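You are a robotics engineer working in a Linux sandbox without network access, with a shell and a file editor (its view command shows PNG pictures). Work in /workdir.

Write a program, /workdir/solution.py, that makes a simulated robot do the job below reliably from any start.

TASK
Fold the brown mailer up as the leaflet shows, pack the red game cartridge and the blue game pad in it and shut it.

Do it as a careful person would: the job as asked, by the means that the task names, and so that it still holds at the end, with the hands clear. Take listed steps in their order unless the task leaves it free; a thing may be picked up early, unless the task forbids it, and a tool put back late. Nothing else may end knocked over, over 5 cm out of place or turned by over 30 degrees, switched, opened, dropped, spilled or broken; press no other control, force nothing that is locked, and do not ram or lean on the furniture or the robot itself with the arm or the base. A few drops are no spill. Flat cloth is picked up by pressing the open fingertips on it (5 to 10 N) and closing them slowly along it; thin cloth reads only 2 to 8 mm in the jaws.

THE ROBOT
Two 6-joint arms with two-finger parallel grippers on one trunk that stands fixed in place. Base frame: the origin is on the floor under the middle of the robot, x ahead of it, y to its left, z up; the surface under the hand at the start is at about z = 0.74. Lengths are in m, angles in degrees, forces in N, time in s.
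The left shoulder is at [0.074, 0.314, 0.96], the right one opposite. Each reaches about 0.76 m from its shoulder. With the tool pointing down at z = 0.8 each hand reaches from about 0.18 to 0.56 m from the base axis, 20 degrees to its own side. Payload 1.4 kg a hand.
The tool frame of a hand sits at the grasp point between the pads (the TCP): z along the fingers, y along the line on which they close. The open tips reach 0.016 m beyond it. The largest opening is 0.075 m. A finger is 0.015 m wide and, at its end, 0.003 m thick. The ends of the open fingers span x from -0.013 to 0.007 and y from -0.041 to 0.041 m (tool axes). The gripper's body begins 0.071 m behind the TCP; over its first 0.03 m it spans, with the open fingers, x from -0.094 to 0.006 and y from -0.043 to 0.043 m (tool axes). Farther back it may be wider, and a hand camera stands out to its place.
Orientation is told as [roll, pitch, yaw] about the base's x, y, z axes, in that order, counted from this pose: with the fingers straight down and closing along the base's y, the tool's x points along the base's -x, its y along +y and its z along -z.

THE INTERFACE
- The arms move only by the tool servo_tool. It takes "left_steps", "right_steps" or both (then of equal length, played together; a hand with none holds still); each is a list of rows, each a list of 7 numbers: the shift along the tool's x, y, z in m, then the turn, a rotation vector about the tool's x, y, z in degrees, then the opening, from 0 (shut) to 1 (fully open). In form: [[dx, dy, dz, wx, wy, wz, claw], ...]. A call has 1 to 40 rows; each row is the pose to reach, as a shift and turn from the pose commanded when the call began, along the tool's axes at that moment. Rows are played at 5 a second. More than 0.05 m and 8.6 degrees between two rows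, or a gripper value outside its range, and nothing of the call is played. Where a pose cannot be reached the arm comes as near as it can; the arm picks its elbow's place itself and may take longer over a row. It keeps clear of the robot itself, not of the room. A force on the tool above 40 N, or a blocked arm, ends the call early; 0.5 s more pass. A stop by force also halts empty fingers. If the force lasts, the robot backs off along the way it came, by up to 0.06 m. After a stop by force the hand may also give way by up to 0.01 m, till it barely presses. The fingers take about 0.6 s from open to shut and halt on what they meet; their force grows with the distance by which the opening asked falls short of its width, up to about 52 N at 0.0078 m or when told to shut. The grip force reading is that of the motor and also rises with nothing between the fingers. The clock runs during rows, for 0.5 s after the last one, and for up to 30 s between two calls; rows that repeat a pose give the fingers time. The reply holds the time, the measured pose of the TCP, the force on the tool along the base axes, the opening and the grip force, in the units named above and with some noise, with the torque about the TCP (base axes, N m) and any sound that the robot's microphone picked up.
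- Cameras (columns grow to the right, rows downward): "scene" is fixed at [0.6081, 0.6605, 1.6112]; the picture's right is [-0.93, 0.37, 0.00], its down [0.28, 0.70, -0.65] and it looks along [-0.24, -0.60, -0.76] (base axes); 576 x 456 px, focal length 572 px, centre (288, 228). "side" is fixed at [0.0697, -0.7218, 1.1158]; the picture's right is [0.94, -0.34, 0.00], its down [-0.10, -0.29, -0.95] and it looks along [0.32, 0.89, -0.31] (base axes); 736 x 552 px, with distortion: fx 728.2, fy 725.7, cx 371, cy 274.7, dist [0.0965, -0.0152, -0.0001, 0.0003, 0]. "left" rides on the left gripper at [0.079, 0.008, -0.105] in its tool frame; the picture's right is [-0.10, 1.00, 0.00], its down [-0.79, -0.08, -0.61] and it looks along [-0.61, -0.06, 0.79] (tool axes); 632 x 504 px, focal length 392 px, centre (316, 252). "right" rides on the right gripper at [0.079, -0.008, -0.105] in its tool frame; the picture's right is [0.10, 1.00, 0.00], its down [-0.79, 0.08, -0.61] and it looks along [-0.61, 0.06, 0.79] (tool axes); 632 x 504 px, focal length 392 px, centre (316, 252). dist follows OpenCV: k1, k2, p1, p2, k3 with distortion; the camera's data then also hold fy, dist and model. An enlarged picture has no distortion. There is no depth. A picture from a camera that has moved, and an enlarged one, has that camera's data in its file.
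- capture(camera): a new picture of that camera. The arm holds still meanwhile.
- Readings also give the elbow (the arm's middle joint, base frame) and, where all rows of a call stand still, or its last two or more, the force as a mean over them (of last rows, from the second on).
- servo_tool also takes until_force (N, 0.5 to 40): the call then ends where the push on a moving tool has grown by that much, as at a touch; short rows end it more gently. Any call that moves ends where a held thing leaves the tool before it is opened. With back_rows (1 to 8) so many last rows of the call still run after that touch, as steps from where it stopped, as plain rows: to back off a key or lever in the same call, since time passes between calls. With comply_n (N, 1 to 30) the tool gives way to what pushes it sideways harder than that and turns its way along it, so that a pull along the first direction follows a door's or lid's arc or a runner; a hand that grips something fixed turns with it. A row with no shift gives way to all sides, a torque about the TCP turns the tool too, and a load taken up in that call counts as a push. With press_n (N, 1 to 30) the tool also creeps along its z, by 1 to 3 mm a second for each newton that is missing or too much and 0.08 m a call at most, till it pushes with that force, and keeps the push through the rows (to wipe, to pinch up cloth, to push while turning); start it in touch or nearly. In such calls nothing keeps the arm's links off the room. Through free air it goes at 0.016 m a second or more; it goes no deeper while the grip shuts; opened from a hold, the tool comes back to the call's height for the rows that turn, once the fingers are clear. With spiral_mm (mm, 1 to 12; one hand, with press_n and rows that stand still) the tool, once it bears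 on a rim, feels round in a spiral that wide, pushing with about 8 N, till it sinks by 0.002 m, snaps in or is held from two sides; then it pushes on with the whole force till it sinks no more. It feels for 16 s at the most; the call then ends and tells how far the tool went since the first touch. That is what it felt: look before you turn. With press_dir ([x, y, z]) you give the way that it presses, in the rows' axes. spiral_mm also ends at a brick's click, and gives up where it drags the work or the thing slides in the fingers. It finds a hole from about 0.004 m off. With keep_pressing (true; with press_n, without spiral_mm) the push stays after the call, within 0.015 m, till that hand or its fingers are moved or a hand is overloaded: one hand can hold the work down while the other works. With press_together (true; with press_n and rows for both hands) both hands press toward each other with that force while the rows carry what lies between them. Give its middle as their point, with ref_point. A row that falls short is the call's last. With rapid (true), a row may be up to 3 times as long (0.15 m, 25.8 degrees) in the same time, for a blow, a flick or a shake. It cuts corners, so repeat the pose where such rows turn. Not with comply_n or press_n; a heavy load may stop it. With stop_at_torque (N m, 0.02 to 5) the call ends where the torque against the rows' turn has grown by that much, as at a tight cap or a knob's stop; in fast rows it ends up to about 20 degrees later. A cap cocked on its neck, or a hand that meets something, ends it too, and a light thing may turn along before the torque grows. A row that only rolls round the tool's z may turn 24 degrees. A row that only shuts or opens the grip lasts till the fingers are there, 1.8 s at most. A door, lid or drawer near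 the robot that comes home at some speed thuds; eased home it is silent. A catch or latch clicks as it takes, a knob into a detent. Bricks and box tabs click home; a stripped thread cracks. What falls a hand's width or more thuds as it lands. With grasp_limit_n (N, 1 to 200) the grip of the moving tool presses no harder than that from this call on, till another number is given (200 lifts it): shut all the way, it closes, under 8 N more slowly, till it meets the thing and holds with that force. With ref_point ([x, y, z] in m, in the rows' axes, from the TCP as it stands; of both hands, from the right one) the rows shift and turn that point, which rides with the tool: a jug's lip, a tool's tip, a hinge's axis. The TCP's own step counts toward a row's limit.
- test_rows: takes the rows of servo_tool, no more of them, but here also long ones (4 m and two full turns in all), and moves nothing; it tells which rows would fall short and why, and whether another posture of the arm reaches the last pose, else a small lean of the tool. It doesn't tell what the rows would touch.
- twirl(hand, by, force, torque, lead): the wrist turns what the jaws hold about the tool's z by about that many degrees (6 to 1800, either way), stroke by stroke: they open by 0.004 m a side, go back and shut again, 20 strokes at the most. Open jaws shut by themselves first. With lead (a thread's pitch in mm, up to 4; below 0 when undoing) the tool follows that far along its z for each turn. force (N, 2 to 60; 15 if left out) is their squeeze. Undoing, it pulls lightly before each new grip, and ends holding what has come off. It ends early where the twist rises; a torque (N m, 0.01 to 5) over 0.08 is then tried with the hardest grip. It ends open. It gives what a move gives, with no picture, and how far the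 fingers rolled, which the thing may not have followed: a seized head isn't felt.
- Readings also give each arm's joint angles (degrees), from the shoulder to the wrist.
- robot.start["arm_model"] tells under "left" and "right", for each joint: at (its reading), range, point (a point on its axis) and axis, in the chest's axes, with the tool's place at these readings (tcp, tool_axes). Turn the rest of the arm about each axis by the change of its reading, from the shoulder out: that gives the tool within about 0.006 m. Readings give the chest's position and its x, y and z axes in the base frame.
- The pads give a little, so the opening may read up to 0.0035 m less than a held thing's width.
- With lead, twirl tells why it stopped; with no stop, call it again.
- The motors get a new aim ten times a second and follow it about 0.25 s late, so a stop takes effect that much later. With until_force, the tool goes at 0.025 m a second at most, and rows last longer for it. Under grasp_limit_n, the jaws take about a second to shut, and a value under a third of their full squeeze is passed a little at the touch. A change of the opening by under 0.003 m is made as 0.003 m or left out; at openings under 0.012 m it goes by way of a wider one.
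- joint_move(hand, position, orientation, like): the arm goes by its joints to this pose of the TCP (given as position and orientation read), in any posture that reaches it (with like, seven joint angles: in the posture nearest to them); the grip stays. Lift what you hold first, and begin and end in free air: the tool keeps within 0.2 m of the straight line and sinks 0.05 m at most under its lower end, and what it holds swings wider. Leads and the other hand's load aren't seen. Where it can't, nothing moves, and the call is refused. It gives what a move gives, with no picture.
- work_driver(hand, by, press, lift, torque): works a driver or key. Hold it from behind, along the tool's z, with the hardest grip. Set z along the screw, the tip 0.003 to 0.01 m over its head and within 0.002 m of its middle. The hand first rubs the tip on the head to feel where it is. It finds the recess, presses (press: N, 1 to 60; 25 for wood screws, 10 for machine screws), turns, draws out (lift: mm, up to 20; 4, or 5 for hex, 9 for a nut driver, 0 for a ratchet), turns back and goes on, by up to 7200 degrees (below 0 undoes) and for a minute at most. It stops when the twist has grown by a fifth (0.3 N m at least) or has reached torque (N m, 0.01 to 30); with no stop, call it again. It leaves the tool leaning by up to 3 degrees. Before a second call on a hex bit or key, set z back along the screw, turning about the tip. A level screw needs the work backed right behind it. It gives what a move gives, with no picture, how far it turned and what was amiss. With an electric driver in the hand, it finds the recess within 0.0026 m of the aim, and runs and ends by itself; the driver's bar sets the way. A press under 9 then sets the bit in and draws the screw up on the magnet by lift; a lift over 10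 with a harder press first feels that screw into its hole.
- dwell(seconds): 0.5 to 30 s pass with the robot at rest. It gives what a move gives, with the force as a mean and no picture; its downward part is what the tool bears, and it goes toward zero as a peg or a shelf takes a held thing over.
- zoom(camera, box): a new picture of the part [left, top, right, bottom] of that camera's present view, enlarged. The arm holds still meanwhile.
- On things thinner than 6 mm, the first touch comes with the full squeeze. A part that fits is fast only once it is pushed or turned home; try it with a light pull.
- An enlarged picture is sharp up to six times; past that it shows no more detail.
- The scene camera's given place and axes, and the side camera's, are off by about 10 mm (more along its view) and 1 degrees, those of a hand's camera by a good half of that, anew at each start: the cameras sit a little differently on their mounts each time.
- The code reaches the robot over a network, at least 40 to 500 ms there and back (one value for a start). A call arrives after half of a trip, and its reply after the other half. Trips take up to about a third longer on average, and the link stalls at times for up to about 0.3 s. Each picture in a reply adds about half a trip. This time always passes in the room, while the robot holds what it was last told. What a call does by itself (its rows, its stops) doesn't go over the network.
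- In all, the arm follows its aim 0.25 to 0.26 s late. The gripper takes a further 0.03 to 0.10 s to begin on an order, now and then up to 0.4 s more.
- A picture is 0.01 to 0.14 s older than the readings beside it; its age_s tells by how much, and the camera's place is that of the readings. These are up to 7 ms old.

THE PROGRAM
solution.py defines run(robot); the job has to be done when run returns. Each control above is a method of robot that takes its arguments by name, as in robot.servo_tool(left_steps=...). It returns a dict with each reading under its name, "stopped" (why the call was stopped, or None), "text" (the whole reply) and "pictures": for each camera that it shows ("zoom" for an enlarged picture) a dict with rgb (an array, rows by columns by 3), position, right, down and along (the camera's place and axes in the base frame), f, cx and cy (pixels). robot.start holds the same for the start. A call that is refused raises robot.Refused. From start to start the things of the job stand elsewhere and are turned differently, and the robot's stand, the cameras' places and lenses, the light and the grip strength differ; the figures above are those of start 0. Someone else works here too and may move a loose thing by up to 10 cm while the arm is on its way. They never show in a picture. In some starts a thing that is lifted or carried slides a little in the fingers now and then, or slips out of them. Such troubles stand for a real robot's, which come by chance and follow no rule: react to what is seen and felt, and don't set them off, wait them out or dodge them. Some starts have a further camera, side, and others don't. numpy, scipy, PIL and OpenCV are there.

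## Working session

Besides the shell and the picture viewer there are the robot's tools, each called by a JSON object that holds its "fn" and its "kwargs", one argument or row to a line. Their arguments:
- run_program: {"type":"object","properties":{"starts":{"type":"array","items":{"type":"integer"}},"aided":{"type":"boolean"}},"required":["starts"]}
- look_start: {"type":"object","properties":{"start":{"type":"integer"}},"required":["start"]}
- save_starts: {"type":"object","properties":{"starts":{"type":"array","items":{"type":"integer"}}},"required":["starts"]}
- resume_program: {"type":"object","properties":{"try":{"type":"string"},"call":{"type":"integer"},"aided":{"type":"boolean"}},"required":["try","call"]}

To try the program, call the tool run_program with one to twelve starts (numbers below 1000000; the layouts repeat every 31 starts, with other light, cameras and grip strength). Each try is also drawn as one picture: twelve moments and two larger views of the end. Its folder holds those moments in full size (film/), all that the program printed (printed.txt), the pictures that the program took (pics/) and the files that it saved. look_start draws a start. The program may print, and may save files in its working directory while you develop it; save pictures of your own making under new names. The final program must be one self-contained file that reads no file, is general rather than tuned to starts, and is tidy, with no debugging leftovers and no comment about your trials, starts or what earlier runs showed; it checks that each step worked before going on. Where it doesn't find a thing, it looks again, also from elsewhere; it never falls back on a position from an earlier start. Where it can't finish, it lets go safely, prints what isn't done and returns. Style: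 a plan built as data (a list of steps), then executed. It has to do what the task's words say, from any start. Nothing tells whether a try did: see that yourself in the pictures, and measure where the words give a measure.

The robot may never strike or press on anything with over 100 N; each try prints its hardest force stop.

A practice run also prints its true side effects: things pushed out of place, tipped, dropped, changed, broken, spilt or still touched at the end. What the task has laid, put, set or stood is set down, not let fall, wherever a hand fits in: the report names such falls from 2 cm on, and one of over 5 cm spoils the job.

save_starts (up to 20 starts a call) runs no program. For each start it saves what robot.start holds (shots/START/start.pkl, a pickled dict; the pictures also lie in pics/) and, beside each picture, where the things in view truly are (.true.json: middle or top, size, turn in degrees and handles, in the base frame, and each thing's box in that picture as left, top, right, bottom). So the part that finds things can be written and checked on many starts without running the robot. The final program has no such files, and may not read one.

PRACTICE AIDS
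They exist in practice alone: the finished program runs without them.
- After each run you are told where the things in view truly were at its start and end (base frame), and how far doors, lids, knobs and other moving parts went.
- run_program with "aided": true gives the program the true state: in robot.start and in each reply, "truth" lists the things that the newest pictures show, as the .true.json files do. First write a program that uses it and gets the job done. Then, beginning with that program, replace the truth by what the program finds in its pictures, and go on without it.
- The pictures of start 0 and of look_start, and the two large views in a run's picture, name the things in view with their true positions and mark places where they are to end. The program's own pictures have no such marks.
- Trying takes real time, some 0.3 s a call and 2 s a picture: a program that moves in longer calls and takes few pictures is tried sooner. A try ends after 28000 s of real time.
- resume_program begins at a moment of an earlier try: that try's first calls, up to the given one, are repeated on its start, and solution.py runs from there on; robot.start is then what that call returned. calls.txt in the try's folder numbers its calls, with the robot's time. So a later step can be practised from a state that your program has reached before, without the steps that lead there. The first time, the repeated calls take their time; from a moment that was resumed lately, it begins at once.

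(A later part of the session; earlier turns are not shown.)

```bash
cd /workdir; cat src/g_fold.py
```

```text
from f_job import *

# ---------------------------------------------------------------- folding

Hold = namedtuple("Hold", "hand pose force pinch")
OUTWARD = {"left": -1, "right": 1}


def rest_angle(peak):
    """Where a crease comes back to after it was held at a peak angle for some seconds."""
    return 0.63 * (peak - 11.5)


def down(pose, force, grip=None):
    return Stop(pose, grip, (0, 0, -force))


class Folder(Job):
    hold = None

    def travel(self, hand, goal, opening=None):
        """Travel, after the other hand has made way if it is free."""
        other = OTHER[hand]
        if not (self.hold and self.hold.hand == other):
            passing = [robot_balls(hand, pose, OPEN) for pose in self._leg(hand, self.hands.aim(hand), goal)]
            if ball_gap(np.vstack(passing), self.hands.balls(other)) < 70:
                super().travel(other, standing_by(other))
        super().travel(hand, goal, opening)

    # ------------------------------------------------------------ holding the mailer

    def approach(self, hand, pose, opening, away=None):
        """Travel to a place short of a pose, get there exactly, and go on to the pose."""
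        before = pose @ shift(z=-40) if away is None else shift(*away) @ pose
        self.travel(hand, before, opening)
        self.hands.settle(hand, before, 1.5)
        self.hands.go(hand, pose, pace=8)

    def roomiest(self, hand, choices, poses):
        """The choice whose poses keep the arm farthest from its limits."""
        return max(choices, key=lambda choice: min(self.hands.room(hand, pose) for pose in poses(choice)))

    def press(self, hand, spot, yaw, lean, toward, opening, force):
        """Hold the mailer down with the fingertips at a spot of its own frame."""
        pose = upright(spot, yaw, lean, toward)
        lowest = place(pose, [(x, y * (opening / 2 + 3), TIP) for x in (-6, 6) for y in (-1, 1)])[:, 2].min()
        pose = self.belief.mailer() @ shift(z=spot[2] - lowest) @ pose
        self.approach(hand, shift(z=4) @ pose, opening, (0, 0, 16))
        self.hands.go(hand, down(pose, force), pace=20, rest=0)
        self.hold = Hold(hand, pose, force, False)

    def press_flat(self, hand, x, y, yaw, lean, toward, opening, force):
        """The same on the blank as it lies across, with x counted away from the robot."""
        if cos(self.heading()) < 0:
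            x, yaw, toward = -x, 180 - yaw, 180 - toward
        self.press(hand, (x, y, CARD), yaw, lean, toward, opening, force)

    def pinch(self, hand, pose, thickness=CARD):
        """Shut the fingers on card."""
        self.hands.go(hand, Stop(pose, 0), pace=5, rest=3)
        self.hold = Hold(hand, pose, 0, True)
        if not thickness / 2.5 < self.hands.opening(hand) < thickness + 4:
            raise Trouble(f"the {hand} hand missed the card")

    def wall_grip(self, wall, along, radius, angle, camera, pitch, slope=66):
        return beside(self.crease(wall, along), *polar(radius, angle), max(angle, slope), camera, pitch)

    def hold_wall(self, hand, wall, along, radius, pitch, upright_at=89):
        """Hold the front or the back wall upright by its end, and the mailer down with it."""
        side = OUTWARD[hand]
        grip = lambda angle: self.wall_grip(wall, along * side, radius, angle, side, pitch)
        angle = self.belief.angle(wall)
        self.approach(hand, grip(angle), 24)
        self.hands.settle(hand, grip(angle), 1.5)
        self.pinch(hand, grip(angle))
        self.hands.go(hand, down(grip(upright_at), 8), pace=8)
        self.hold = Hold(hand, grip(upright_at), 8, True)
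        self.belief.expect(wall, upright_at, 1)
        self.note(hand, "holds")  # dev

    def hold_side(self, side):
        """Hold the mailer by a side wall that is finished."""
        crease = self.crease(side + " outer wall", -12)
        grip = beside(crease, -3.4, 36, 90, self.near_side(crease), 30)
        self.approach(side, grip, 30)
        self.hands.settle(side, grip, 1.5)
        self.pinch(side, grip, 9.5)
        self.hands.go(side, down(grip, 8), pace=8)
        self.hold = Hold(side, grip, 8, True)
        self.note(side, "holds")  # dev

    def let_go(self):
        if self.hold:
            hand, pose, _, pinch = self.hold
            self.hold = None
            self.hands.go(hand, pose, pace=25, rest=0)
            if pinch:
                self.hands.set_grip(hand, 30)
            self.hands.go(hand, pose @ shift(z=-45), pace=20, rest=0)

    def sweep(self, hand, crease, path, start, end, push, most, step, tip=(0, 0, TIP), inward=0.0):
        """Lead a fingertip round a crease, pushing as hard as the panel has resisted so far."""
        angle = start
        for _ in range(int((end - start) / step) + 5):
            goal = min(angle + step, end)
            self.hands.go(hand, *[Stop(path(a), None, crease[:3, :3] @ np.insert(polar(-inward * (a < 65), a, -push), 1, 0))
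                                  for a in np.linspace(angle, goal, 4)[1:]], pace=9, rest=0)
            pose, force = self.hands.bearing(hand)
            x, _, z = place(inverse(crease) @ pose, tip)
            angle = goal + wrap(atan2(z, x) - goal)
            force = force @ crease[:3, :3]
            push = np.clip(force[2] * cos(angle) - force[0] * sin(angle) + 0.3 * (goal - angle > 3), 0, most)
            self.note(hand, f"sweep {goal:.0f}", crease, tip)  # dev
            if angle > end - 2.5:
                break
        return angle

    def wait(self, seconds):
        self.hands.reply = self.robot.dwell(seconds=seconds)

    # ------------------------------------------------------------ the blank lies across

    def hand_at(self, panel):
        """The hand on whose side a panel lies."""
        return "left" if PANELS[panel][1][1] * cos(self.heading()) > 0 else "right"

    def fold_flat(self, name, along, reach, peak, seconds):
        """Pry a panel off the table by its edge with the pad of one finger, then push it over from below."""
        hand, hands, (holder, held, weight, _) = OTHER[self.hold.hand], self.hands, self.hold
        crease, opening, edge = self.crease(name, along), 30, reach - 1
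        camera = self.near_side(crease)
        tip = (0, camera * opening / 2, TIP)
        at = lambda x, z, slope: beside(crease, x, z, slope, camera, 0, opening)
        force = lambda x, z: crease[:3, :3] @ (x, 0, z)
        over = lambda a: at(*polar(reach - np.interp(a, (0, 30, 60), (2, 8, 13)), a), np.interp(a, (65, 125), (72, 50)))
        seat = lambda slope: [at(edge + 11, 3, slope), Stop(at(edge + 5, -1, slope), None, force(0, -2)),
                              Stop(at(edge, -1, slope), None, force(-2, -5))]
        brace = lambda against: [Stop(held, None, force(against, -weight))]
        self.approach(hand, at(edge + 13, 10, 81), opening, (0, 0, 6))
        hands.move({hand: [*seat(81), Stop(at(edge, -1, 81), None, force(-10, -5))], holder: brace(6)}, pace=7, rest=0)
        self.note(hand, "seat", crease, tip)  # dev
        hands.go(hand, *[Stop(at(*polar(edge, a, 1), 81), None, force(*polar(-min(10 + 0.4 * a, 14), a, -min(0.45 * a, 6))))
                         for a in (1, 8, 16, 26, 36)], pace=9, rest=0)
        self.note(hand, "lift", crease, tip)  # dev
        hands.move({hand: [at(*polar(edge + 2, 36), 81), at(edge + 18, 30, 81), at(edge + 18, 12, 72), *seat(72)[:2],
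                           Stop(over(1), None, force(-4, 0))], holder: brace(3)}, pace=10, rest=0)
        self.note(hand, "again", crease, tip)  # dev
        reached = self.sweep(hand, crease, over, 1, peak, 4, 20, 22, tip, 3)
        self.wait(seconds)
        clear = rest_angle(reached) - 15
        hands.move({hand: [*map(over, np.linspace(reached, clear, 6)), shift(z=35) @ over(clear)], holder: brace(0)}, pace=14, rest=0)
        self.let_go()
        self.belief.expect(name, rest_angle(reached), 8)
        self.belief.jostle(2, 1)

    def raise_front(self):
        self.press_flat(OTHER[self.hand_at("front")], -35, 24, 60, 28, 60, 50, 17)
        self.fold_flat("front", -35 * np.sign(cos(self.heading())), 58, 112, 3)

    def bend_front(self):
        """Bend the front wall so far over that it stays upright."""
        hand, peak, camera = self.hand_at("back"), 154, self.near_side(self.crease("front"))
        along = -22 * np.sign(cos(self.heading()))
        pitch = self.roomiest(hand, range(10, 41, 5), lambda p: [self.wall_grip("front", along, 36, a, camera, p) for a in (75, peak)])
        grip = lambda angle: self.wall_grip("front", along, 36, angle, camera, pitch, 75)
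        angle = self.belief.angle("front")
        self.approach(hand, grip(angle), 32)
        self.hands.settle(hand, grip(angle), 1.5)
        self.pinch(hand, grip(max(angle, 75)))
        for angles in ((85, 95, 105), (115, 125, 132), (138, 144), (149, peak)):  # dev
            self.hands.go(hand, *[down(grip(a), np.interp(a, (90, 132, 154), (3, 5, 12))) for a in angles], pace=10)
            self.note(hand, f"bent {angles[-1]}", self.crease("front", along))  # dev
        self.wait(7)
        self.note(hand, "held", self.crease("front", along))  # dev
        self.hands.go(hand, *map(grip, np.linspace(peak, 92, 6)))
        self.hold = self.hold._replace(pose=grip(92))
        self.let_go()
        self.belief.expect("front", rest_angle(peak), 4)
        for side in HANDS:
            self.belief.expect(side + " front ear", -15, 10)
        self.belief.jostle(5, 3)

    def fold_flap(self):
        """Bend the tuck flap up a little, so that a finger can get under it."""
        self.press_flat(OTHER[self.hand_at("flap")], -15, 135, 300, 14, 300, 50, 17)
        self.fold_flat("flap", 0, 51.6, 55, 0.5)

    def raise_back(self):
        """Lift the lid by its flap, and the back wall with it."""
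        hand, crease = self.hand_at("back"), self.crease("back")
        self.press_flat(OTHER[hand], 30, 0, 0, 15, 270, 0, 10)
        at = lambda x, z, slope=34: beside(crease, x, z, slope, self.near_side(crease))
        over = lambda a: at(*polar(np.interp(a, (2, 14), (182, 179)), a), np.interp(a, (5, 90), (34, 50)))
        self.approach(hand, at(198, 11), 0, crease[:3, :3] @ (17, 0, 13))
        self.hands.go(hand, at(182, 6), *[Stop(over(a), None, (0, 0, 1.2)) for a in (4, 7, 11, 16, 22)], pace=8, rest=0)
        self.sweep(hand, crease, over, 22, 101, 1.2, 3, 28)
        self.wait(6)
        self.hands.go(hand, *map(over, np.linspace(101, 45, 6)), over(45) @ shift(z=-50), pace=20, rest=0)
        self.let_go()
        self.belief.expect("back", 46, 6)
        self.belief.expect("lid", 1, 2)
        self.belief.jostle(2, 1)

    def turn_box(self, x, y):
        """Take the mailer by its front wall and bring it to a place, with that wall toward the robot."""
        hand = "left" if wrap(self.heading() + 90) > 0 else "right"
        grip = self.wall_grip("front", 0, 36, self.belief.angle("front"), OUTWARD[hand], 20)
        self.approach(hand, grip, 24)
        self.pinch(hand, grip)
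        start, held = self.belief.x[:3].copy(), inverse(self.belief.mailer()) @ self.hands.pose(hand)
        at = lambda p: shift(p[0], p[1], TABLE) @ spin(2, p[2]) @ held
        goal = (x, y, start[2] + wrap(-90 - start[2]))
        self.hands.go(hand, *map(at, np.linspace(start, goal, 10)))
        self.hands.settle(hand, at(goal), 2)
        mailer = self.hands.pose(hand) @ inverse(held)
        self.belief.x[:3] = *mailer[:2, 3], atan2(mailer[1, 0], mailer[0, 0])
        self.belief.jostle(4, 2)
        self.hold = self.hold._replace(pose=self.hands.aim(hand))
        self.let_go()

    # ------------------------------------------------------------ the front faces the robot

    def bend_back(self, hand):
        """Take the back wall by its ear and bend it far over."""
        side, peak = OUTWARD[hand], 130
        grip = lambda angle, along=104: self.wall_grip("back", along * side, 35, angle, side, -32)
        angle = self.belief.angle("back")
        angle = max(angle, (angle + 66) / 2 - 2)
        self.approach(hand, grip(angle), 32, (grip(angle, 146) - grip(angle))[:3, 3])
        self.hands.settle(hand, grip(angle), 1.5)
        self.pinch(hand, grip(max(angle, 66)))
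        self.hands.go(hand, *[down(grip(a), 2) for a in np.linspace(max(angle, 66), peak, 9)], pace=10)
        self.note(hand, "bent")  # dev
        self.wait(6)
        self.hands.go(hand, *map(grip, np.linspace(peak, 76, 6)))
        self.hold = self.hold._replace(pose=grip(76))
        self.let_go()
        self.belief.expect("back", rest_angle(peak), 4)
        self.belief.jostle(5, 3)

    def tab_pose(self, name, angle, radius, height, stance, **changed):
        """Shut fingers behind a tab on the side of an upright panel. Their stance is the bearing and the size
        of their lean and the bearing of the camera, all counted like the tab's angle."""
        parent, (x, _), _, _ = PANELS[name]
        panel, hinge = self.panels(**changed)[PANEL[parent]], PANELS[parent][1][1]
        out, up, inward = panel[:3, 0] * np.sign(x), panel[:3, 1] * np.sign(hinge), panel[:3, 2]
        toward = lambda a: cos(a) * out + sin(a) * inward
        bearing, lean, camera = (np.interp(angle, (0, 140), ends) for ends in zip(*stance))
        return pointing(place(panel, (x, hinge + np.sign(hinge) * height, 0)) + radius * toward(angle),
                        cos(lean) * up + sin(lean) * toward(bearing), toward(camera))

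    def fold_ear(self, side, wall):
        name, peak = f"{side} {wall} ear", 124
        stance = {"back": ((28, 54, 92), (72, 50, 140)), "front": ((15, 32, -10), (43, 31, 15))}[wall]
        over = lambda a, radius=31, height=36: self.tab_pose(name, a, radius, height, stance)
        behind = min(self.belief.angle(name), 40) - 19
        self.approach(side, over(behind, 40), 0, (over(behind + 5, 62, 50) - over(behind, 40))[:3, 3])
        crease = self.crease(name, np.sign(PANELS[wall][1][1]) * 85)
        self.note(side, "behind", crease)  # dev
        self.sweep(side, crease, over, behind, peak, 1.8, 3, 40)
        self.wait(4)
        self.hands.go(side, *map(over, np.linspace(peak, 55, 5)), over(55, 40, 80), pace=16, rest=0)
        self.belief.expect(name, rest_angle(peak + 14), 8)
        self.note(side, "ear")  # dev

    def astride(self, side, z, opening, x=CARD / 2, slope=90, force=(0, 0)):
        """The open fingers over a side wall, with the outer tip at (x, z) of the outer wall's crease."""
        crease = self.crease(side + " outer wall", -14)
        pose = beside(crease, x, z, slope, self.near_side(crease), np.interp(z, (25, 60), (26, 38)), opening)
        return Stop(pose, opening, crease[:3, :3] @ (force[0], 0, force[1]))

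    def raise_side(self, side):
        """Tip the mailer, slip a finger under one side and lift that side upright."""
        hands, (holder, held, weight, _) = self.hands, self.hold
        crease = self.crease(side + " outer wall", -14)
        far_edge = crease @ shift(-166.6, 0, -CARD / 2)
        tipped = lambda angle, force: down(far_edge @ spin(1, -angle) @ inverse(far_edge) @ held, force)
        at = lambda x, z, slope=35, pitch=0: beside(crease, x, z, slope, self.near_side(crease), pitch)
        over = lambda a: at(*polar(98, a, 3), np.interp(a, (20, 92), (35, 70)), np.interp(a, (20, 80), (0, 38)))
        self.travel(side, at(150, 30), 0)
        hands.settle(side, at(150, 30), 2)
        hands.go(holder, *[tipped(a, 2) for a in (0, 5, 10)], pace=6)
        self.note(side, "tipped", crease)  # dev
        hands.go(side, at(130, 11), over(6), pace=8)
        hands.move({holder: [tipped(10, 2), tipped(5, 2), tipped(0, 3), tipped(0, weight)],
                    side: [down(over(a), -1) for a in (12, 18, 24, 30)]}, pace=6, rest=0)
        self.note(side, "lifted", crease)  # dev
        self.sweep(side, crease, over, 30, 92, 1.1, 2, 32)

    def curl_side(self, side):
        """With one finger outside the outer wall, the other leads the inner wall over and down."""
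        def curl(angle):
            x, z = np.array((0, 58)) + polar(6.7, 90 + angle / 2) + polar(34, 90 + angle, 3)
            opening = max(np.interp(angle, (10, 60), (0, 1)) * (np.interp(angle, (110, 150), (12, CARD / 2)) - x), 0)
            force = np.array(polar(0, 90 + angle, -2.6)) * (np.interp(angle, (110, 150), (1, 0)), 1)
            return self.astride(side, z, opening, x + opening, np.interp(angle, (0, 50), (70, 90)), force)

        for angles in ((10, 20, 30, 40), (50, 60, 70, 80), (90, 100, 110, 120)):  # dev
            self.hands.go(side, *map(curl, angles), pace=6, rest=0)  # dev
            self.note(side, f"curl {angles[-1]}", self.crease(side + " outer wall", -14))  # dev
        self.hands.go(side, *map(curl, range(130, 160, 10)), pace=6, rest=0)
        self.note(side, "curled", self.crease(side + " outer wall", -14))  # dev

    def squeeze_side(self, side):
        """Slowly squeeze the double wall near its foot, so that the tab finds its slot."""
        hands = self.hands
        hands.go(side, self.astride(side, 16, 28))
        hands.settle(side, self.astride(side, 16, 28).pose, 1.5)
        for opening in (20, 16.5, 13):
            hands.go(side, self.astride(side, 16, opening), pace=2, rest=2)
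            self.note(side, f"squeeze {opening}", self.crease(side + " outer wall", -14))  # dev
        hands.go(side, self.astride(side, 12, 13, force=(0, -3)), pace=3, rest=5)
        self.note(side, "dragged", self.crease(side + " outer wall", -14))  # dev
        hands.go(side, self.astride(side, 16, 13), self.astride(side, 16, 22, 6), pace=3)
        hands.go(side, self.astride(side, 80, 22, 6))
        self.note(side, "up")  # dev

    def press_top(self, side):
        """Push the top of a double wall down till its tab is home."""
        top = lambda z, force=0: self.astride(side, z, 0, -4.5, force=(0, -force))
        self.hands.go(side, top(80), top(66))
        self.hands.settle(side, top(66).pose, 1.5)
        self.hands.go(side, top(61, 4), top(61, 14), rest=4)
        self.note(side, "pressed")  # dev
        self.hands.go(side, top(61), top(90), pace=20)
        for crease in ("outer wall", "wall top", "inner wall", "front ear", "back ear"):
            self.belief.expect(f"{side} {crease}", 90, 3)
```

```bash
cd /workdir; cat src/h_pack.py src/i_shut.py dev/xp.py dev/x8.py dev/mk.py dev/dry.py
```

```text
from g_fold import *

# ---------------------------------------------------------------- packing

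Item = namedtuple("Item", "name length width height hand")
CARTRIDGE = Item("red game cartridge", 66, 54, 16, "left")
PAD = Item("blue game pad", 92, 48, 16, "right")


def grasp(pitch):
    """Tool across the width of an item, in the item's frame (x along its length, origin under its middle)."""
    return upright((-9, 0, 2.5 + 6 * sin(abs(pitch))), 0, pitch, 180)


class Packer(Folder):
    def pick(self, hand, item, where, pitch):
        """Lift an item that lies at a pose. Gives the tool's pose in the item's frame."""
        hands = self.hands
        where = self.roomiest(hand, (where, where @ spin(2, 180)), lambda w: [w @ grasp(pitch)])
        pose = where @ grasp(pitch)
        self.approach(hand, pose, OPEN, (0, 0, 30))
        hands.settle(hand, pose, 1.5)
        hands.go(hand, Stop(hands.aim(hand), 0), pace=8, rest=3)
        held = inverse(where) @ hands.pose(hand)
        held = shift(y=-held[1, 3]) @ spin(2, -atan2(-held[0, 1], held[1, 1])) @ held
        self.note(hand, f"picked {twist(inverse(pose) @ hands.pose(hand))}")  # dev
        hands.go(hand, shift(z=50) @ pose, pace=10)
        return held

    def put(self, hand, item, held, where, above):
        """Set a held item down at a pose, from a height, and let go of it."""
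        hands, pose = self.hands, where @ held
        self.travel(hand, shift(z=above) @ pose)
        hands.settle(hand, shift(z=above) @ pose, 1.0)
        lead = hands.aim(hand) @ inverse(shift(z=above) @ pose)
        hands.go(hand, lead @ shift(z=25) @ pose, pace=8)
        hands.settle(hand, shift(z=25) @ pose, 1.0)
        lead = hands.aim(hand) @ inverse(shift(z=25) @ pose)
        hands.go(hand, down(lead @ pose, 2), pace=5, rest=2)
        self.note(hand, f"put {twist(inverse(pose) @ hands.pose(hand))}")  # dev
        hands.set_grip(hand, item.width + 6, pace=6)
        hands.go(hand, lead @ shift(z=above) @ pose, pace=10)

    def pack(self, item, where, level):
        hand = item.hand
        held = self.pick(hand, item, where, 20)
        self.put(hand, item, held, self.belief.mailer() @ shift(0, 3, CARD + level) @ spin(2, 90 + 90 * OUTWARD[hand]), 78 - level)
from h_pack import *

# ---------------------------------------------------------------- shutting

LID, FLAP, PALM = 94.4, 51.6, 84.0


class Shutter(Packer):
    def fold_wing(self, side):
        """One finger leads a wing round, then the jaws squeeze it toward the lid."""
        hands, name, peak = self.hands, side + " wing", 156
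        crease = self.crease(name, 159)

        def curl(angle, radius=33):
            x, z = np.add(polar(radius, angle, CARD / 2), (3.7, -3 * (angle < 90)))
            z += np.interp(angle, (0, 15, 55, 90, 110), (0, 22, 18, 5, 0))
            behind = min(z, np.interp(angle, (100, 150), (-8, -CARD / 2)))
            push = np.interp(angle, (-5, 10, 105, 135), (0, 2.7, 2.7, 0))
            return Stop(beside(crease, x, behind, -3, np.sign(crease[2, 1]), 40, z - behind), z - behind,
                        crease[:3, :3] @ np.insert(polar(0, angle, -push), 1, 0))

        self.approach(side, curl(-14).pose, 0, crease[:3, :3] @ (30, 0, -6))
        hands.settle(side, curl(-14).pose, 1.5)
        for angles in ((0, 7, 15), (28, 40, 55), (66, 78, 90), (100, 110, 120), (130, 140, 148, peak)):  # dev
            hands.go(side, *map(curl, angles), pace=6)  # dev
            self.note(side, f"wing {angles[-1]}", crease, (0, 0, TIP))  # dev
        self.wait(6)
        self.note(side, "held")  # dev
        back = [curl(a)._replace(push=(0, 0, 0)) for a in (140, 125, 110, 95)]
        hands.go(side, *back, shift(*crease[:3, :3] @ (60, 0, 0)) @ back[-1].pose, pace=12)
        self.belief.expect(name, rest_angle(peak), 5)
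        self.note(side, "wing")  # dev

    def bend_flap(self, hand):
        """With the open fingers on both sides of the lid, the palm bends the flap over."""
        hands, peak = self.hands, 112
        crease = self.crease("flap", 28 * OUTWARD[hand])

        def cage(angle, above=0):
            x, z = np.add(polar(FLAP, angle), polar(above, 22, 57))
            return beside(crease, x, z, 22, -OUTWARD[hand], 28, OPEN) @ shift(-6, 0, PALM)

        angle = self.belief.angle("flap")
        self.approach(hand, cage(angle, 15), OPEN, (cage(angle, 90) - cage(angle, 15))[:3, 3])
        hands.settle(hand, cage(angle, 15), 1.5)
        for angles in ((angle, 45, 60), (70, 80, 90), (100, peak)):  # dev
            hands.go(hand, *[down(cage(a), np.interp(a, (30, 60), (0, 3.5))) for a in angles], pace=6)  # dev
            self.note(hand, f"cage {angles[-1]}", crease)  # dev
        hands.go(hand, *map(cage, (90, 70, 55)), cage(55, 90), pace=14)
        self.belief.expect("flap", 54, 6)
        self.note(hand, "flap")  # dev

    def wedge(self, hand, lid, flap, radius=32, off=0.0):
        """The fingertips on the outer faces of the lid and the flap, which stand at these angles."""
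        front = np.add(polar(LID, lid), polar(radius, lid + flap, CARD / 2 + off))
        across, normal = np.array(polar(0, 20, 1)), np.array(polar(0, lid, 1))
        opening = np.clip((CARD / 2 + off - front @ normal) / (across @ normal), 0, OPEN)
        pose = beside(self.crease("lid", 0, back=91), *(front + opening * across), 20, -OUTWARD[hand], 20, opening)
        return Stop(pose @ shift(-6), opening)
from i_shut import *
import pickle, os, time, json, re
np.set_printoptions(precision=1, suppress=True, linewidth=200)
TOP=Shutter
TN={'front wall':'front','back wall':'back','tuck flap':'flap','left lid wing':'left wing','right lid wing':'right wing'}
def short(n): return ''.join(w[0].upper() if w in('left','right') else w[:3] for w in n.split())
class Spy:
    def __init__(s,robot,n=0):
        s.r=robot; s.start=robot.start; s.Refused=robot.Refused; s.n=s.n0=n; s.ang={}; s.things={}; s.note(robot.start)
    def note(s,r):
        s.fresh=set()
        for t in r.get('truth',[]):
            if 'now' in t: k=TN.get(t['name'][13:],t['name'][13:]); s.ang[k]=t['now']; s.fresh.add(k)
            else: s.things[t['name']]=t
        snd=[l for l in r.get('text','').split('\n') if l.strip() and not re.match(r'time_s|(left|right)_(mean|pos|ori|con|ft_|ope|gri|joi|elb)|chest|(left|right) joints allow|truth|taken|Picture|picture',l)]
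        if snd and s.n>s.n0: print('   TEXT',s.n,[l[:300] for l in snd])
    def __getattr__(s,k):
        f=getattr(s.r,k)
        def g(*a,**kw):
            r=f(*a,**kw); s.n+=1; s.note(r); return r
        return g
class Dev(TOP):
    last={}
    def note(j,h,tag,K=None,pt=(0,0,TIP)):
        a=j.robot.ang; t=j.robot.things.get('brown mailer'); s=''
        if K is not None:
            P,F=j.hands.bearing(h); p=place(inverse(K)@P,pt); F=F@K[:3,:3]; b=atan2(p[2],p[0])
            s=f'r{np.hypot(p[0],p[2]):.0f} b{b:.0f} y{p[1]:.0f} Fr{F[0]*cos(b)+F[2]*sin(b):.1f} Ft{F[2]*cos(b)-F[0]*sin(b):.1f} '
        if t and j.robot.fresh: a={**a,'x':t['centre'][0]*1000,'y':t['centre'][1]*1000,'yaw':t['yaw'],'tilt':t['tilt']}
        ch={k:v for k,v in a.items() if abs(v-j.last.get(k,0))>0.9}; j.last={**j.last,**ch}
        print(f'  #{j.robot.n} {tag} {s}op{j.hands.opening(h):.1f} |',' '.join(f'{short(k)} {v:g}' for k,v in ch.items()))
def dev_job(robot,src=None,call=None):
    spy=Spy(robot,call or 0)
    if src:
        ck=pickle.load(open(f'/workdir/runs/{src}/ck{call}.pkl','rb'))
        spy.start=dict(robot.start); spy.start['pictures']=ck['pictures']
        j=Dev.__new__(Dev); j.__dict__.update(ck['job']); j.hold=j.hold and Hold(*j.hold); j.robot=spy; j.belief=Belief(ck['mounts']); j.belief.x,j.belief.cov=ck['x'],ck['cov']
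        j.hands=Hands(spy,j.belief); j.hands.sent,j.hands.grip=ck['sent'],ck['grip']; spy.ang={**ck['ang'],**spy.ang}; spy.things={**ck['things'],**spy.things}
    else: j=Dev(spy)
    see=j.belief.see
    def logged(picture,hand,reading,hidden,*a,**kw):
        b=j.belief; x0,c0=b.x.copy(),b.cov.copy(); q=see(picture,hand,reading,hidden,*a,**kw)
        pickle.dump(dict(picture=picture,hand=hand,reading=reading,hidden=np.packbits(hidden),x=x0,cov=c0,mounts=b.mounts,ang=dict(spy.ang),fresh=spy.fresh,things=spy.things,x1=b.x.copy()),open(f'see{spy.n:03d}.pkl','wb'))
        sd=np.sqrt(np.diag(b.cov))
        print(f'  see#{spy.n}',hand,'q',q and round(q,2),'pose',b.x[:3],'d',b.x[:3]-x0[:3],' '.join(f'{short(c)} {x0[6+i]:.0f}>{b.x[6+i]:.1f}~{sd[6+i]:.1f}({spy.ang.get(c)}{"" if c in spy.fresh else "?"})' for i,c in enumerate(CREASES) if c0[6+i,6+i]>4 or abs(b.x[6+i]-spy.ang.get(c,0))>3))
        return q
    j.belief.see=logged
    return j
def ck(j,tag=''):
    j.hands.move({'left':[j.hands.aim('left')]},rest=0)
    s=j.robot
    pickle.dump(dict(job={k:(tuple(v) if isinstance(v,Hold) else v) for k,v in j.__dict__.items() if k not in('robot','belief','hands') and not callable(v)},pictures={h:s.start['pictures'][h] for h in HANDS},mounts=j.belief.mounts,x=j.belief.x,cov=j.belief.cov,sent=j.hands.sent,grip=j.hands.grip,ang=s.ang,things=s.things),open(f'ck{s.n}.pkl','wb'))
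    print(f'== ck {s.n} {tag} t={j.hands.reply["time_s"]}',tr(j))
def tr(j):
    s=j.robot; t=s.things.get('brown mailer')
    return f'{t and t["centre"]} {t and t["yaw"]} {t and t["tilt"]} '+' '.join(f'{short(k)} {v}{"" if k in s.fresh else "?"}' for k,v in s.ang.items() if abs(v)>0.4)
def show(j,h,tag='',K=None,pt=(0,0,TIP)):
    K=j.belief.mailer() if K is None else K; P=inverse(K)@j.hands.pose(h); A=inverse(K)@j.hands.aim(h)
    print(f'  {tag} #{j.robot.n} {h} tip',place(P,pt),'lead',place(A,pt)-place(P,pt),'F',np.array(j.hands.reply[h+'_contact_force'])@K[:3,:3],'op',round(j.hands.opening(h),1),'|',tr(j))
def seed(j):
    t=j.robot.things['brown mailer']
    for i,(v,s) in enumerate(zip([t['centre'][0]*1000,t['centre'][1]*1000,t['yaw']],(3,3,1))): j.belief.loosen(i,s,v)
def sync(j,*names):
    for c in names or CREASES:
        if c in j.robot.fresh: j.belief.expect(c,j.robot.ang[c],0.3)
def guess(j,name,a):
    j.belief.expect(name,a,8); sync(j,name)
def stiff(j,h):
    H=j.hands; q=joints_for(h,H.reading(h))[0]; qs=joints_for(h,H.sent[h])[0]; Fr=arm_frames(h,q)
    F=np.array(H.reply[h+'_contact_force']); Tq=np.array(H.reply[h+'_ft_torque'])
    tau=np.array([(np.cross((Fr[6][:3,3]-f[:3,3])/1000,F)+Tq)@f[:3,a] for f,(_,a) in zip(Fr,LINKS)])
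    print('    dq',(q-qs).round(2).tolist(),'tau',tau.round(2).tolist(),'k',(tau/np.radians(q-qs)).round(0).tolist())
def force(j,h):
    H=j.hands; q=joints_for(h,H.reading(h))[0]; qs=joints_for(h,H.sent[h])[0]; Fr=arm_frames(h,q); p=place(Fr[6],(0,0,TIP))
    J=np.array([np.cross(f[:3,a],p-f[:3,3]) for f,(_,a) in zip(Fr,LINKS)]); w=1/np.array([4,4,4,1,1,1.])
    return np.linalg.lstsq(J*w[:,None],(qs-q)*STIFFNESS*w,rcond=None)[0]
def follow(j):
    if not j.robot.fresh: j.tp=getattr(j,"tp",None); return
    """move the believed pose by as much as the true pose has moved since the last call"""
    t=j.robot.things['brown mailer']; p=np.array([t['centre'][0]*1000,t['centre'][1]*1000,t['yaw']])
    if hasattr(j,'tp'): d=p-j.tp; d[2]=wrap(d[2]); j.belief.x[:3]+=d
    j.tp=p
def refresh(j):
    j.hands.snap('scene'); sync(j); follow(j)
def need(j,**lim):
    if not j.robot.fresh: 
        for k,(a,b) in lim.items():
            if isinstance(k,str) and not a<=j.belief.angle(k.replace('_',' '))<=b: j.belief.expect(k.replace('_',' '),(a+b)/2,1)
        return
    for k,(a,b) in lim.items():
        v=j.robot.ang[k.replace('_',' ')]; assert a<=v<=b or k.replace('_',' ') not in j.robot.fresh,(k,v)
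def true_item(j,name):
    t=j.robot.things[name]; return shift(t['centre'][0]*1000,t['centre'][1]*1000,TABLE)@spin(2,t['yaw']+90)
from xp import *
def side(j,s):
    j.raise_side(s); j.curl_side(s); need(j,**{s+'_inner_wall':(40,130)})
    j.squeeze_side(s); ck(j,'squeezed'); j.press_top(s); refresh(j); 
    j.let_go(); refresh(j); ck(j,'locked '+s); need(j,**{s+'_wall_top':(78,110)})
def run(robot):
    j=dev_job(robot,'043_start3',149)
    j.hold_wall('left','back',71,48,-47); refresh(j); j.fold_ear('right','back'); refresh(j); ck(j,'back ear')
    side(j,'right')
    j.belief.expect('back',83,1); sync(j)
    j.hold_side('right'); refresh(j); j.fold_ear('left','front'); j.fold_ear('left','back'); refresh(j); ck(j,'left ears')
    side(j,'left')
    j.stand_by('left'); j.stand_by('right'); refresh(j)
    j.pack(CARTRIDGE,true_item(j,'red game cartridge'),0); j.stand_by('left'); refresh(j); ck(j,'cartridge'); print(j.robot.things['red game cartridge'])
    j.pack(PAD,true_item(j,'blue game pad'),16); j.stand_by('right'); refresh(j); ck(j,'pad'); print(j.robot.things['blue game pad'])
    j.hold_wall('left','front',42,40,28,85); j.fold_wing('right'); j.let_go(); refresh(j); ck(j,'right wing')
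    j.hold_wall('right','front',42,40,28,85); j.fold_wing('left'); j.let_go(); refresh(j); ck(j,'left wing')
    j.bend_flap('left'); refresh(j); ck(j,'flap')
#!/usr/bin/env python3
"""mk.py [extra dev files]: src/*.py + extras -> solution.py"""
import sys,glob,re,py_compile
parts=sorted(glob.glob('/workdir/src/[a-y]_*.py'))+(['/workdir/dev/'+f for f in sys.argv[1:]] if sys.argv[1:] else glob.glob('/workdir/src/z_*.py'))
out='\n\n'.join(re.sub(r'^from ([a-z]_\w+|xp|x\w+lib) import \*\n+','',open(f).read(),flags=re.M) for f in parts)
open('/workdir/solution.py','w').write(out); py_compile.compile('/workdir/solution.py',doraise=True); print(len(out.splitlines()),'lines')
"""dry.py module [src call]: run a program on a kinematic stand-in (no physics)"""
import sys; sys.path[:0]=['/workdir/src','/workdir/dev']
from xp import *
import importlib
class Dry:
    Refused=RuntimeError
    def __init__(s,start=3,ck=None):
        s.start=dict(pickle.load(open(f'/workdir/shots/{start}/start.pkl','rb'))); s.t=0; s.pics=s.start['pictures']
        s.cmd={h:read_pose(s.start,h) for h in HANDS}; s.op={h:75. for h in HANDS}
        if ck: c=pickle.load(open(ck,'rb')); s.cmd,s.op=dict(c['sent']),dict(c['grip'])
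        s.start.update(s.reply())
    def reply(s):
        r=dict(stopped=None,text='',time_s=round(s.t,1),pictures=s.pics)
        for h in HANDS:
            m=s.cmd[h]@DOWN
            r.update({h+'_position':m[:3,3]/1000,h+'_orientation':Rotation.from_matrix(m[:3,:3]).as_euler('xyz',degrees=True),h+'_contact_force':[0,0,0],h+'_ft_torque':[0,0,0],h+'_opening':max(s.op[h],4.5)/1000,h+'_gripper_force':0})
        return r
    def servo_tool(s,**kw):
        for h in HANDS:
            if h+'_steps' in kw:
                rows=kw[h+'_steps']; n=len(rows); last=np.eye(4)
                for r in rows:
                    m=motion(np.multiply(r[:6],(1e3,1e3,1e3,1,1,1))); d=twist(inverse(last)@m); last=m
                    assert norm(d[:3])<=50 and norm(d[3:])<=8.6,d
                s.cmd[h]=s.cmd[h]@m; s.op[h]=rows[-1][6]*75
        s.t+=n/5+0.8; return s.reply()
    def dwell(s,seconds): s.t+=seconds; return s.reply()
    def capture(s,camera): return s.reply()
if __name__=='__main__':
    Belief.see=lambda *a,**k: 0.9
    m=importlib.import_module(sys.argv[1]); os.chdir('/tmp')
    m.run(Dry(ck=f'/workdir/runs/{sys.argv[2]}/ck{sys.argv[3]}.pkl' if sys.argv[2:] else None))
```

```bash
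cd /workdir; cat runs/037_start3/printed.txt | tail -40; echo ------; cat runs/044_start3/printed.txt | tail -40; tail -30 runs/044_start3/calls.txt
```

```text
settled op 26.0 in [-23.5  -2.6  13. ] F [0.5 1.6 1.4] g 0.6 [88.9, 92.6, 69.1, 39.4, 89.3]
op20 op 20.3 in [-16.   -5.1  12.1] F [-0.2  0.5 -0.1] g 0.0 [89.6, 70.4, 106.5, 39.5, 89.3]
op16.5 op 16.4 in [-13.8  -4.6  12.3] F [-0.1  0.6 -0.1] g 0.5 [89.6, 70.3, 106.5, 39.5, 89.3]
op13 op 13.5 in [-12.3  -4.1  11.9] F [0.1 0.3 0.5] g 0.2 [89.6, 70.4, 106.2, 39.5, 89.3]
op9.9 op 8.8 in [-9.  -4.6 12. ] F [0.2 0.4 0.5] g 16.8 [90.0, 69.4, 110.7, 39.5, 89.4]
open op 26.3 in [-15.1  -4.6  11.4] F [-0.1  0.3  0.5] g 0.0 [89.7, 74.7, 104.3, 39.6, 89.3]
== ck 183  t=446.5 [0.388, 0.025, 0.741] -91.0 0 Lwaltop 1.3 Loutwal 0.8 fro 89.3 bac 39.6 Rbacear 89.2 fla 31.6? Routwal 89.7 Rwaltop 75.2 Rinnwal 103.9 Rfroear 89.4
up op 26.3 in [-11.4  -9.6  75.8] F [-0.4  0.8  2. ] g 0.1 [89.7, 75.9, 103.2, 39.6, 89.3]
up op 26.3 in [-18.8  -8.9  70.5] F [-0.5  1.1  0.2] g 0.2 [89.7, 76.1, 103.0, 39.6, 89.3]
== ck 186  t=451.6 [0.388, 0.025, 0.741] -91.0 0 Lwaltop 1.3 Loutwal 0.8 fro 89.3 bac 39.6 Rbacear 89.2 fla 31.6? Routwal 89.7 Rwaltop 76.2 Rinnwal 102.9 Rfroear 89.4
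over op 0.0 in [-4.1 -0.3 64.8] F [0.  1.  1.8] g 38.7 [89.6, 78.3, 100.9, 39.6, 89.4]
press2 op 0.0 in [-2.4 -5.1 62.3] F [-0.4  1.2 -3.9] g 39.0 [89.6, 79.4, 99.7, 39.6, 89.4]
   TEXT 193 ['heard: click']
press5 op 0.0 in [-2.9 -4.6 62.3] F [-0.3  1.  -6.7] g 38.7 [89.6, 80.6, 98.6, 39.6, 89.4]
press10 op 0.0 in [-3.6 -3.9 63.2] F [ -0.3   0.9 -12. ] g 39.0 [89.6, 80.6, 98.6, 39.6, 89.4]
press15 op 0.0 in [-4.1 -3.8 63.3] F [ -0.1   0.7 -17.1] g 38.6 [89.6, 85.9, 93.3, 39.6, 89.4]
off op 0.0 in [  1.5 -10.   71.9] F [-0.5  0.8  2. ] g 38.6 [89.5, 85.9, 93.3, 39.6, 89.4]
== ck 197  t=469.4 [0.388, 0.025, 0.741] -91.0 0 Lwaltop 1.2 Loutwal 0.8 fro 89.4 bac 39.6 Rbacear 89.0 fla 31.6? Routwal 89.5 Rwaltop 85.9 Rinnwal 93.3 Rfroear 89.4
------
  #163 sweep 104 r33 b107 y-1 Fr0.5 Ft-0.1 op0.0 | Rbacear 119.2
  #164 sweep 124 r31 b114 y-5 Fr-0.3 Ft1.0 op0.0 | Rbacear 126.7 x 397 yaw -87
  #165 sweep 124 r32 b125 y0 Fr-0.3 Ft1.3 op0.0 | Rbacear 136.3 y 21
  #167 ear op0.0 | Rbacear 79.5
== ck 169 back ear t=428.0 [0.397, 0.021, 0.742] -87.0 0 Lfroear -23.5? Lwaltop 1.1 Loutwal 0.7 fro 88.9? bac 87.9 Lwin 0.6 Rbacear 79.5 fla 30.8? Rwaltop 1.2 Rinnwal 1.0 Rfroear 77.7
  #171 tipped r153 b12 y-0 Fr0.0 Ft0.1 op0.0 | Lwaltop 6.6 Loutwal 3.1 x 399 y 23 yaw -86 til 10
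  #173 lifted r100 b28 y1 Fr-0.5 Ft0.7 op0.0 | Lwaltop 1.3 Loutwal 1.1 Routwal 23.7 Rwaltop 10 Rinnwal 9.1 x 398 y 21 yaw -87 til 0
  #174 sweep 62 r99 b60 y2 Fr-0.3 Ft1.0 op0.0 | Rbacear 85.3 Routwal 57.1 Rwaltop 7.7 Rinnwal 6.7 Rfroear 82.8 x 397 y 22
  #175 sweep 92 r99 b91 y-0 Fr-0.4 Ft1.0 op0.0 | Rbacear 89.2 Routwal 88.2 Rwaltop 6.7 Rinnwal 5.8 Rfroear 89.1
  #176 curl 40 r96 b101 y-0 Fr-1.5 Ft1.3 op20.3 | Routwal 90.4 Rwaltop 30.2 Rinnwal 13.4 Rfroear 90.1 yaw -88
  #177 curl 80 r76 b105 y0 Fr-2.7 Ft0.2 op50.2 | fro 83.6 Rwaltop 65.9 Rinnwal 11.6 yaw -87
  #178 curl 120 r52 b105 y2 Fr-3.8 Ft0.3 op46.3 | Routwal 84.4 Rwaltop 81.7 Rinnwal 34.3
  #179 curled r41 b105 y2 Fr-5.1 Ft2.4 op25.5 | fro 84.9 Routwal 90.4 Rwaltop 94.9 Rinnwal 47 Rfroear 93.4
  #184 squeeze 20 r19 b120 y3 Fr0.6 Ft-0.4 op20.8 | fro 86.1 Rwaltop 83 Rinnwal 82.1 Rfroear 89.6
   TEXT 185 ['stopped in row 3 (right hand): the held thing left the tool; the commanded pose is now the measured one']
stopped: stopped in row 3 (right hand): the held thing left the tool; the commanded pose is now the measured one
astray right [ 8.6 10.   5. ]
  #185 squeeze 16.5 r17 b108 y3 Fr0.8 Ft1.1 op16.4 | Routwal 89.2 Rwaltop 74.9 Rinnwal 96.8 x 399 y 21
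  #186 squeeze 13 r16 b103 y2 Fr0.3 Ft0.1 op12.7 | Rwaltop 70.9 Rinnwal 104.6 x 397
  #187 dragged r16 b103 y2 Fr-4.5 Ft1.5 op12.7 | x 396
  #189 up op21.8 | 
astray left [ 14.1 -13.4  37. ]
== ck 190 squeezed t=479.6 [0.396, 0.021, 0.742] -87.0 0 Lfroear -23.5? Linnwal 0.6? Lwaltop 1.3 Loutwal 0.8 fro 86.1? bac 87.6 Lwin 0.5 Rbacear 89.4 fla 30.8? Routwal 89.5 Rwaltop 70.6 Rinnwal 104.6 Rfroear 89.4
  #195 pressed op0.0 | Rwaltop 72.8 Rinnwal 101.1
== ck 202 locked right t=499.1 [0.394, 0.022, 0.741] -84.0 0 Lfroear -23.5? Linnwal 0.6? Lwaltop 1.2 Loutwal 0.5 fro 86.1 bac 77.1? Lwin 1.0 Rbacear 79.4 fla 30.8? Routwal 51.1 Rwaltop 55.5 Rinnwal 59.5 Rfroear 82.9
Traceback (most recent call last):
  File "solution.py", line 1397, in run
    side(j,'right')
    ~~~~^^^^^^^^^^^
  File "solution.py", line 1393, in side
    j.let_go(); refresh(j); ck(j,'locked '+s); need(j,**{s+'_wall_top':(78,110)})
                                               ~~~~^^^^^^^^^^^^^^^^^^^^^^^^^^^^^^
  File "solution.py", line 1385, in need
    v=j.robot.ang[k.replace('_',' ')]; assert a<=v<=b or k.replace('_',' ') not in j.robot.fresh,(k,v)
                                              ^^^^^^^^^^^^^^^^^^^^^^^^^^^^^^^^^^^^^^^^^^^^^^^^^^
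AssertionError: ('right_wall_top', 55.5)
173 440.1 s servo_tool
174 443.0 s servo_tool
175 445.5 s servo_tool
176 448.3 s servo_tool
177 451.3 s servo_tool
178 454.2 s servo_tool
179 455.8 s servo_tool
180 457.8 s servo_tool
181 459.2 s servo_tool
182 460.6 s servo_tool
183 462.0 s servo_tool
184 464.9 s servo_tool
185 466.9 s servo_tool
186 469.9 s servo_tool
187 473.1 s servo_tool
188 476.1 s servo_tool
189 478.4 s servo_tool
190 479.6 s servo_tool
191 481.6 s servo_tool
192 482.9 s servo_tool
193 484.3 s servo_tool
194 485.7 s servo_tool
195 489.3 s servo_tool
196 491.9 s servo_tool
197 492.3 s capture
198 493.7 s servo_tool
199 495.7 s servo_tool
200 497.2 s servo_tool
201 497.7 s capture
202 499.1 s servo_tool
```

```bash
cd /workdir; for d in runs/011_*; do echo $d; ls -l --time-style=full-iso $d | head -12; ls -l --time-style=full-iso $d/pics | sed -n '2p;$p'; tail -1 $d/calls.txt; done; nproc
```

```text
runs/011_start22
total 40640
-rw-r--r-- 1 agent agent     1707 1970-01-01 00:00:00.000000000 +0000 calls.txt
drwxr-xr-x 2 agent agent     4096 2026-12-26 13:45:45.859704441 +0000 film
-rw-r--r-- 1 agent agent  1138463 1970-01-01 00:00:00.000000000 +0000 film.png
-rw-r--r-- 1 agent agent 40450244 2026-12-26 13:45:33.191705010 +0000 log.pkl
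drwxr-xr-x 2 agent agent     4096 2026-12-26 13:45:33.129030868 +0000 pics
-rw-r--r-- 1 agent agent        0 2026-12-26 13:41:56.474565334 +0000 printed.txt
-rw-r--r-- 1 agent agent     6509 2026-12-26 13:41:55.928219788 +0000 solution.py
-rw-r--r-- 1 agent agent    199 1970-01-01 00:00:00.000000000 +0000 000_left.json
-rw-r--r-- 1 agent agent 466072 1970-01-01 00:00:00.000000000 +0000 107_left.png
86 152.9 s capture
runs/011_start56
total 40644
-rw-r--r-- 1 agent agent     1695 1970-01-01 00:00:00.000000000 +0000 calls.txt
drwxr-xr-x 2 agent agent     4096 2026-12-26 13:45:12.355705946 +0000 film
-rw-r--r-- 1 agent agent  1139457 1970-01-01 00:00:00.000000000 +0000 film.png
-rw-r--r-- 1 agent agent 40451295 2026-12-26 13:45:00.263706489 +0000 log.pkl
drwxr-xr-x 2 agent agent     4096 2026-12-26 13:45:00.141840440 +0000 pics
-rw-r--r-- 1 agent agent        0 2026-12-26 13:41:55.855587509 +0000 printed.txt
-rw-r--r-- 1 agent agent     6509 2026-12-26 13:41:55.347752118 +0000 solution.py
-rw-r--r-- 1 agent agent    196 1970-01-01 00:00:00.000000000 +0000 000_left.json
-rw-r--r-- 1 agent agent 356600 1970-01-01 00:00:00.000000000 +0000 105_left.png
86 129.3 s capture
runs/011_start9
total 40640
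-rw-r--r-- 1 agent agent     1699 1970-01-01 00:00:00.000000000 +0000 calls.txt
drwxr-xr-x 2 agent agent     4096 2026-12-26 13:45:20.111705597 +0000 film
-rw-r--r-- 1 agent agent  1135688 1970-01-01 00:00:00.000000000 +0000 film.png
-rw-r--r-- 1 agent agent 40451566 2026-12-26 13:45:08.915706100 +0000 log.pkl
drwxr-xr-x 2 agent agent     4096 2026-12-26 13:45:08.853171024 +0000 pics
-rw-r--r-- 1 agent agent        0 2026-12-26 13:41:56.050814391 +0000 printed.txt
-rw-r--r-- 1 agent agent     6509 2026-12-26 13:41:55.515921435 +0000 solution.py
-rw-r--r-- 1 agent agent    200 1970-01-01 00:00:00.000000000 +0000 000_left.json
-rw-r--r-- 1 agent agent 389554 1970-01-01 00:00:00.000000000 +0000 106_left.png
86 133.0 s capture
2
```

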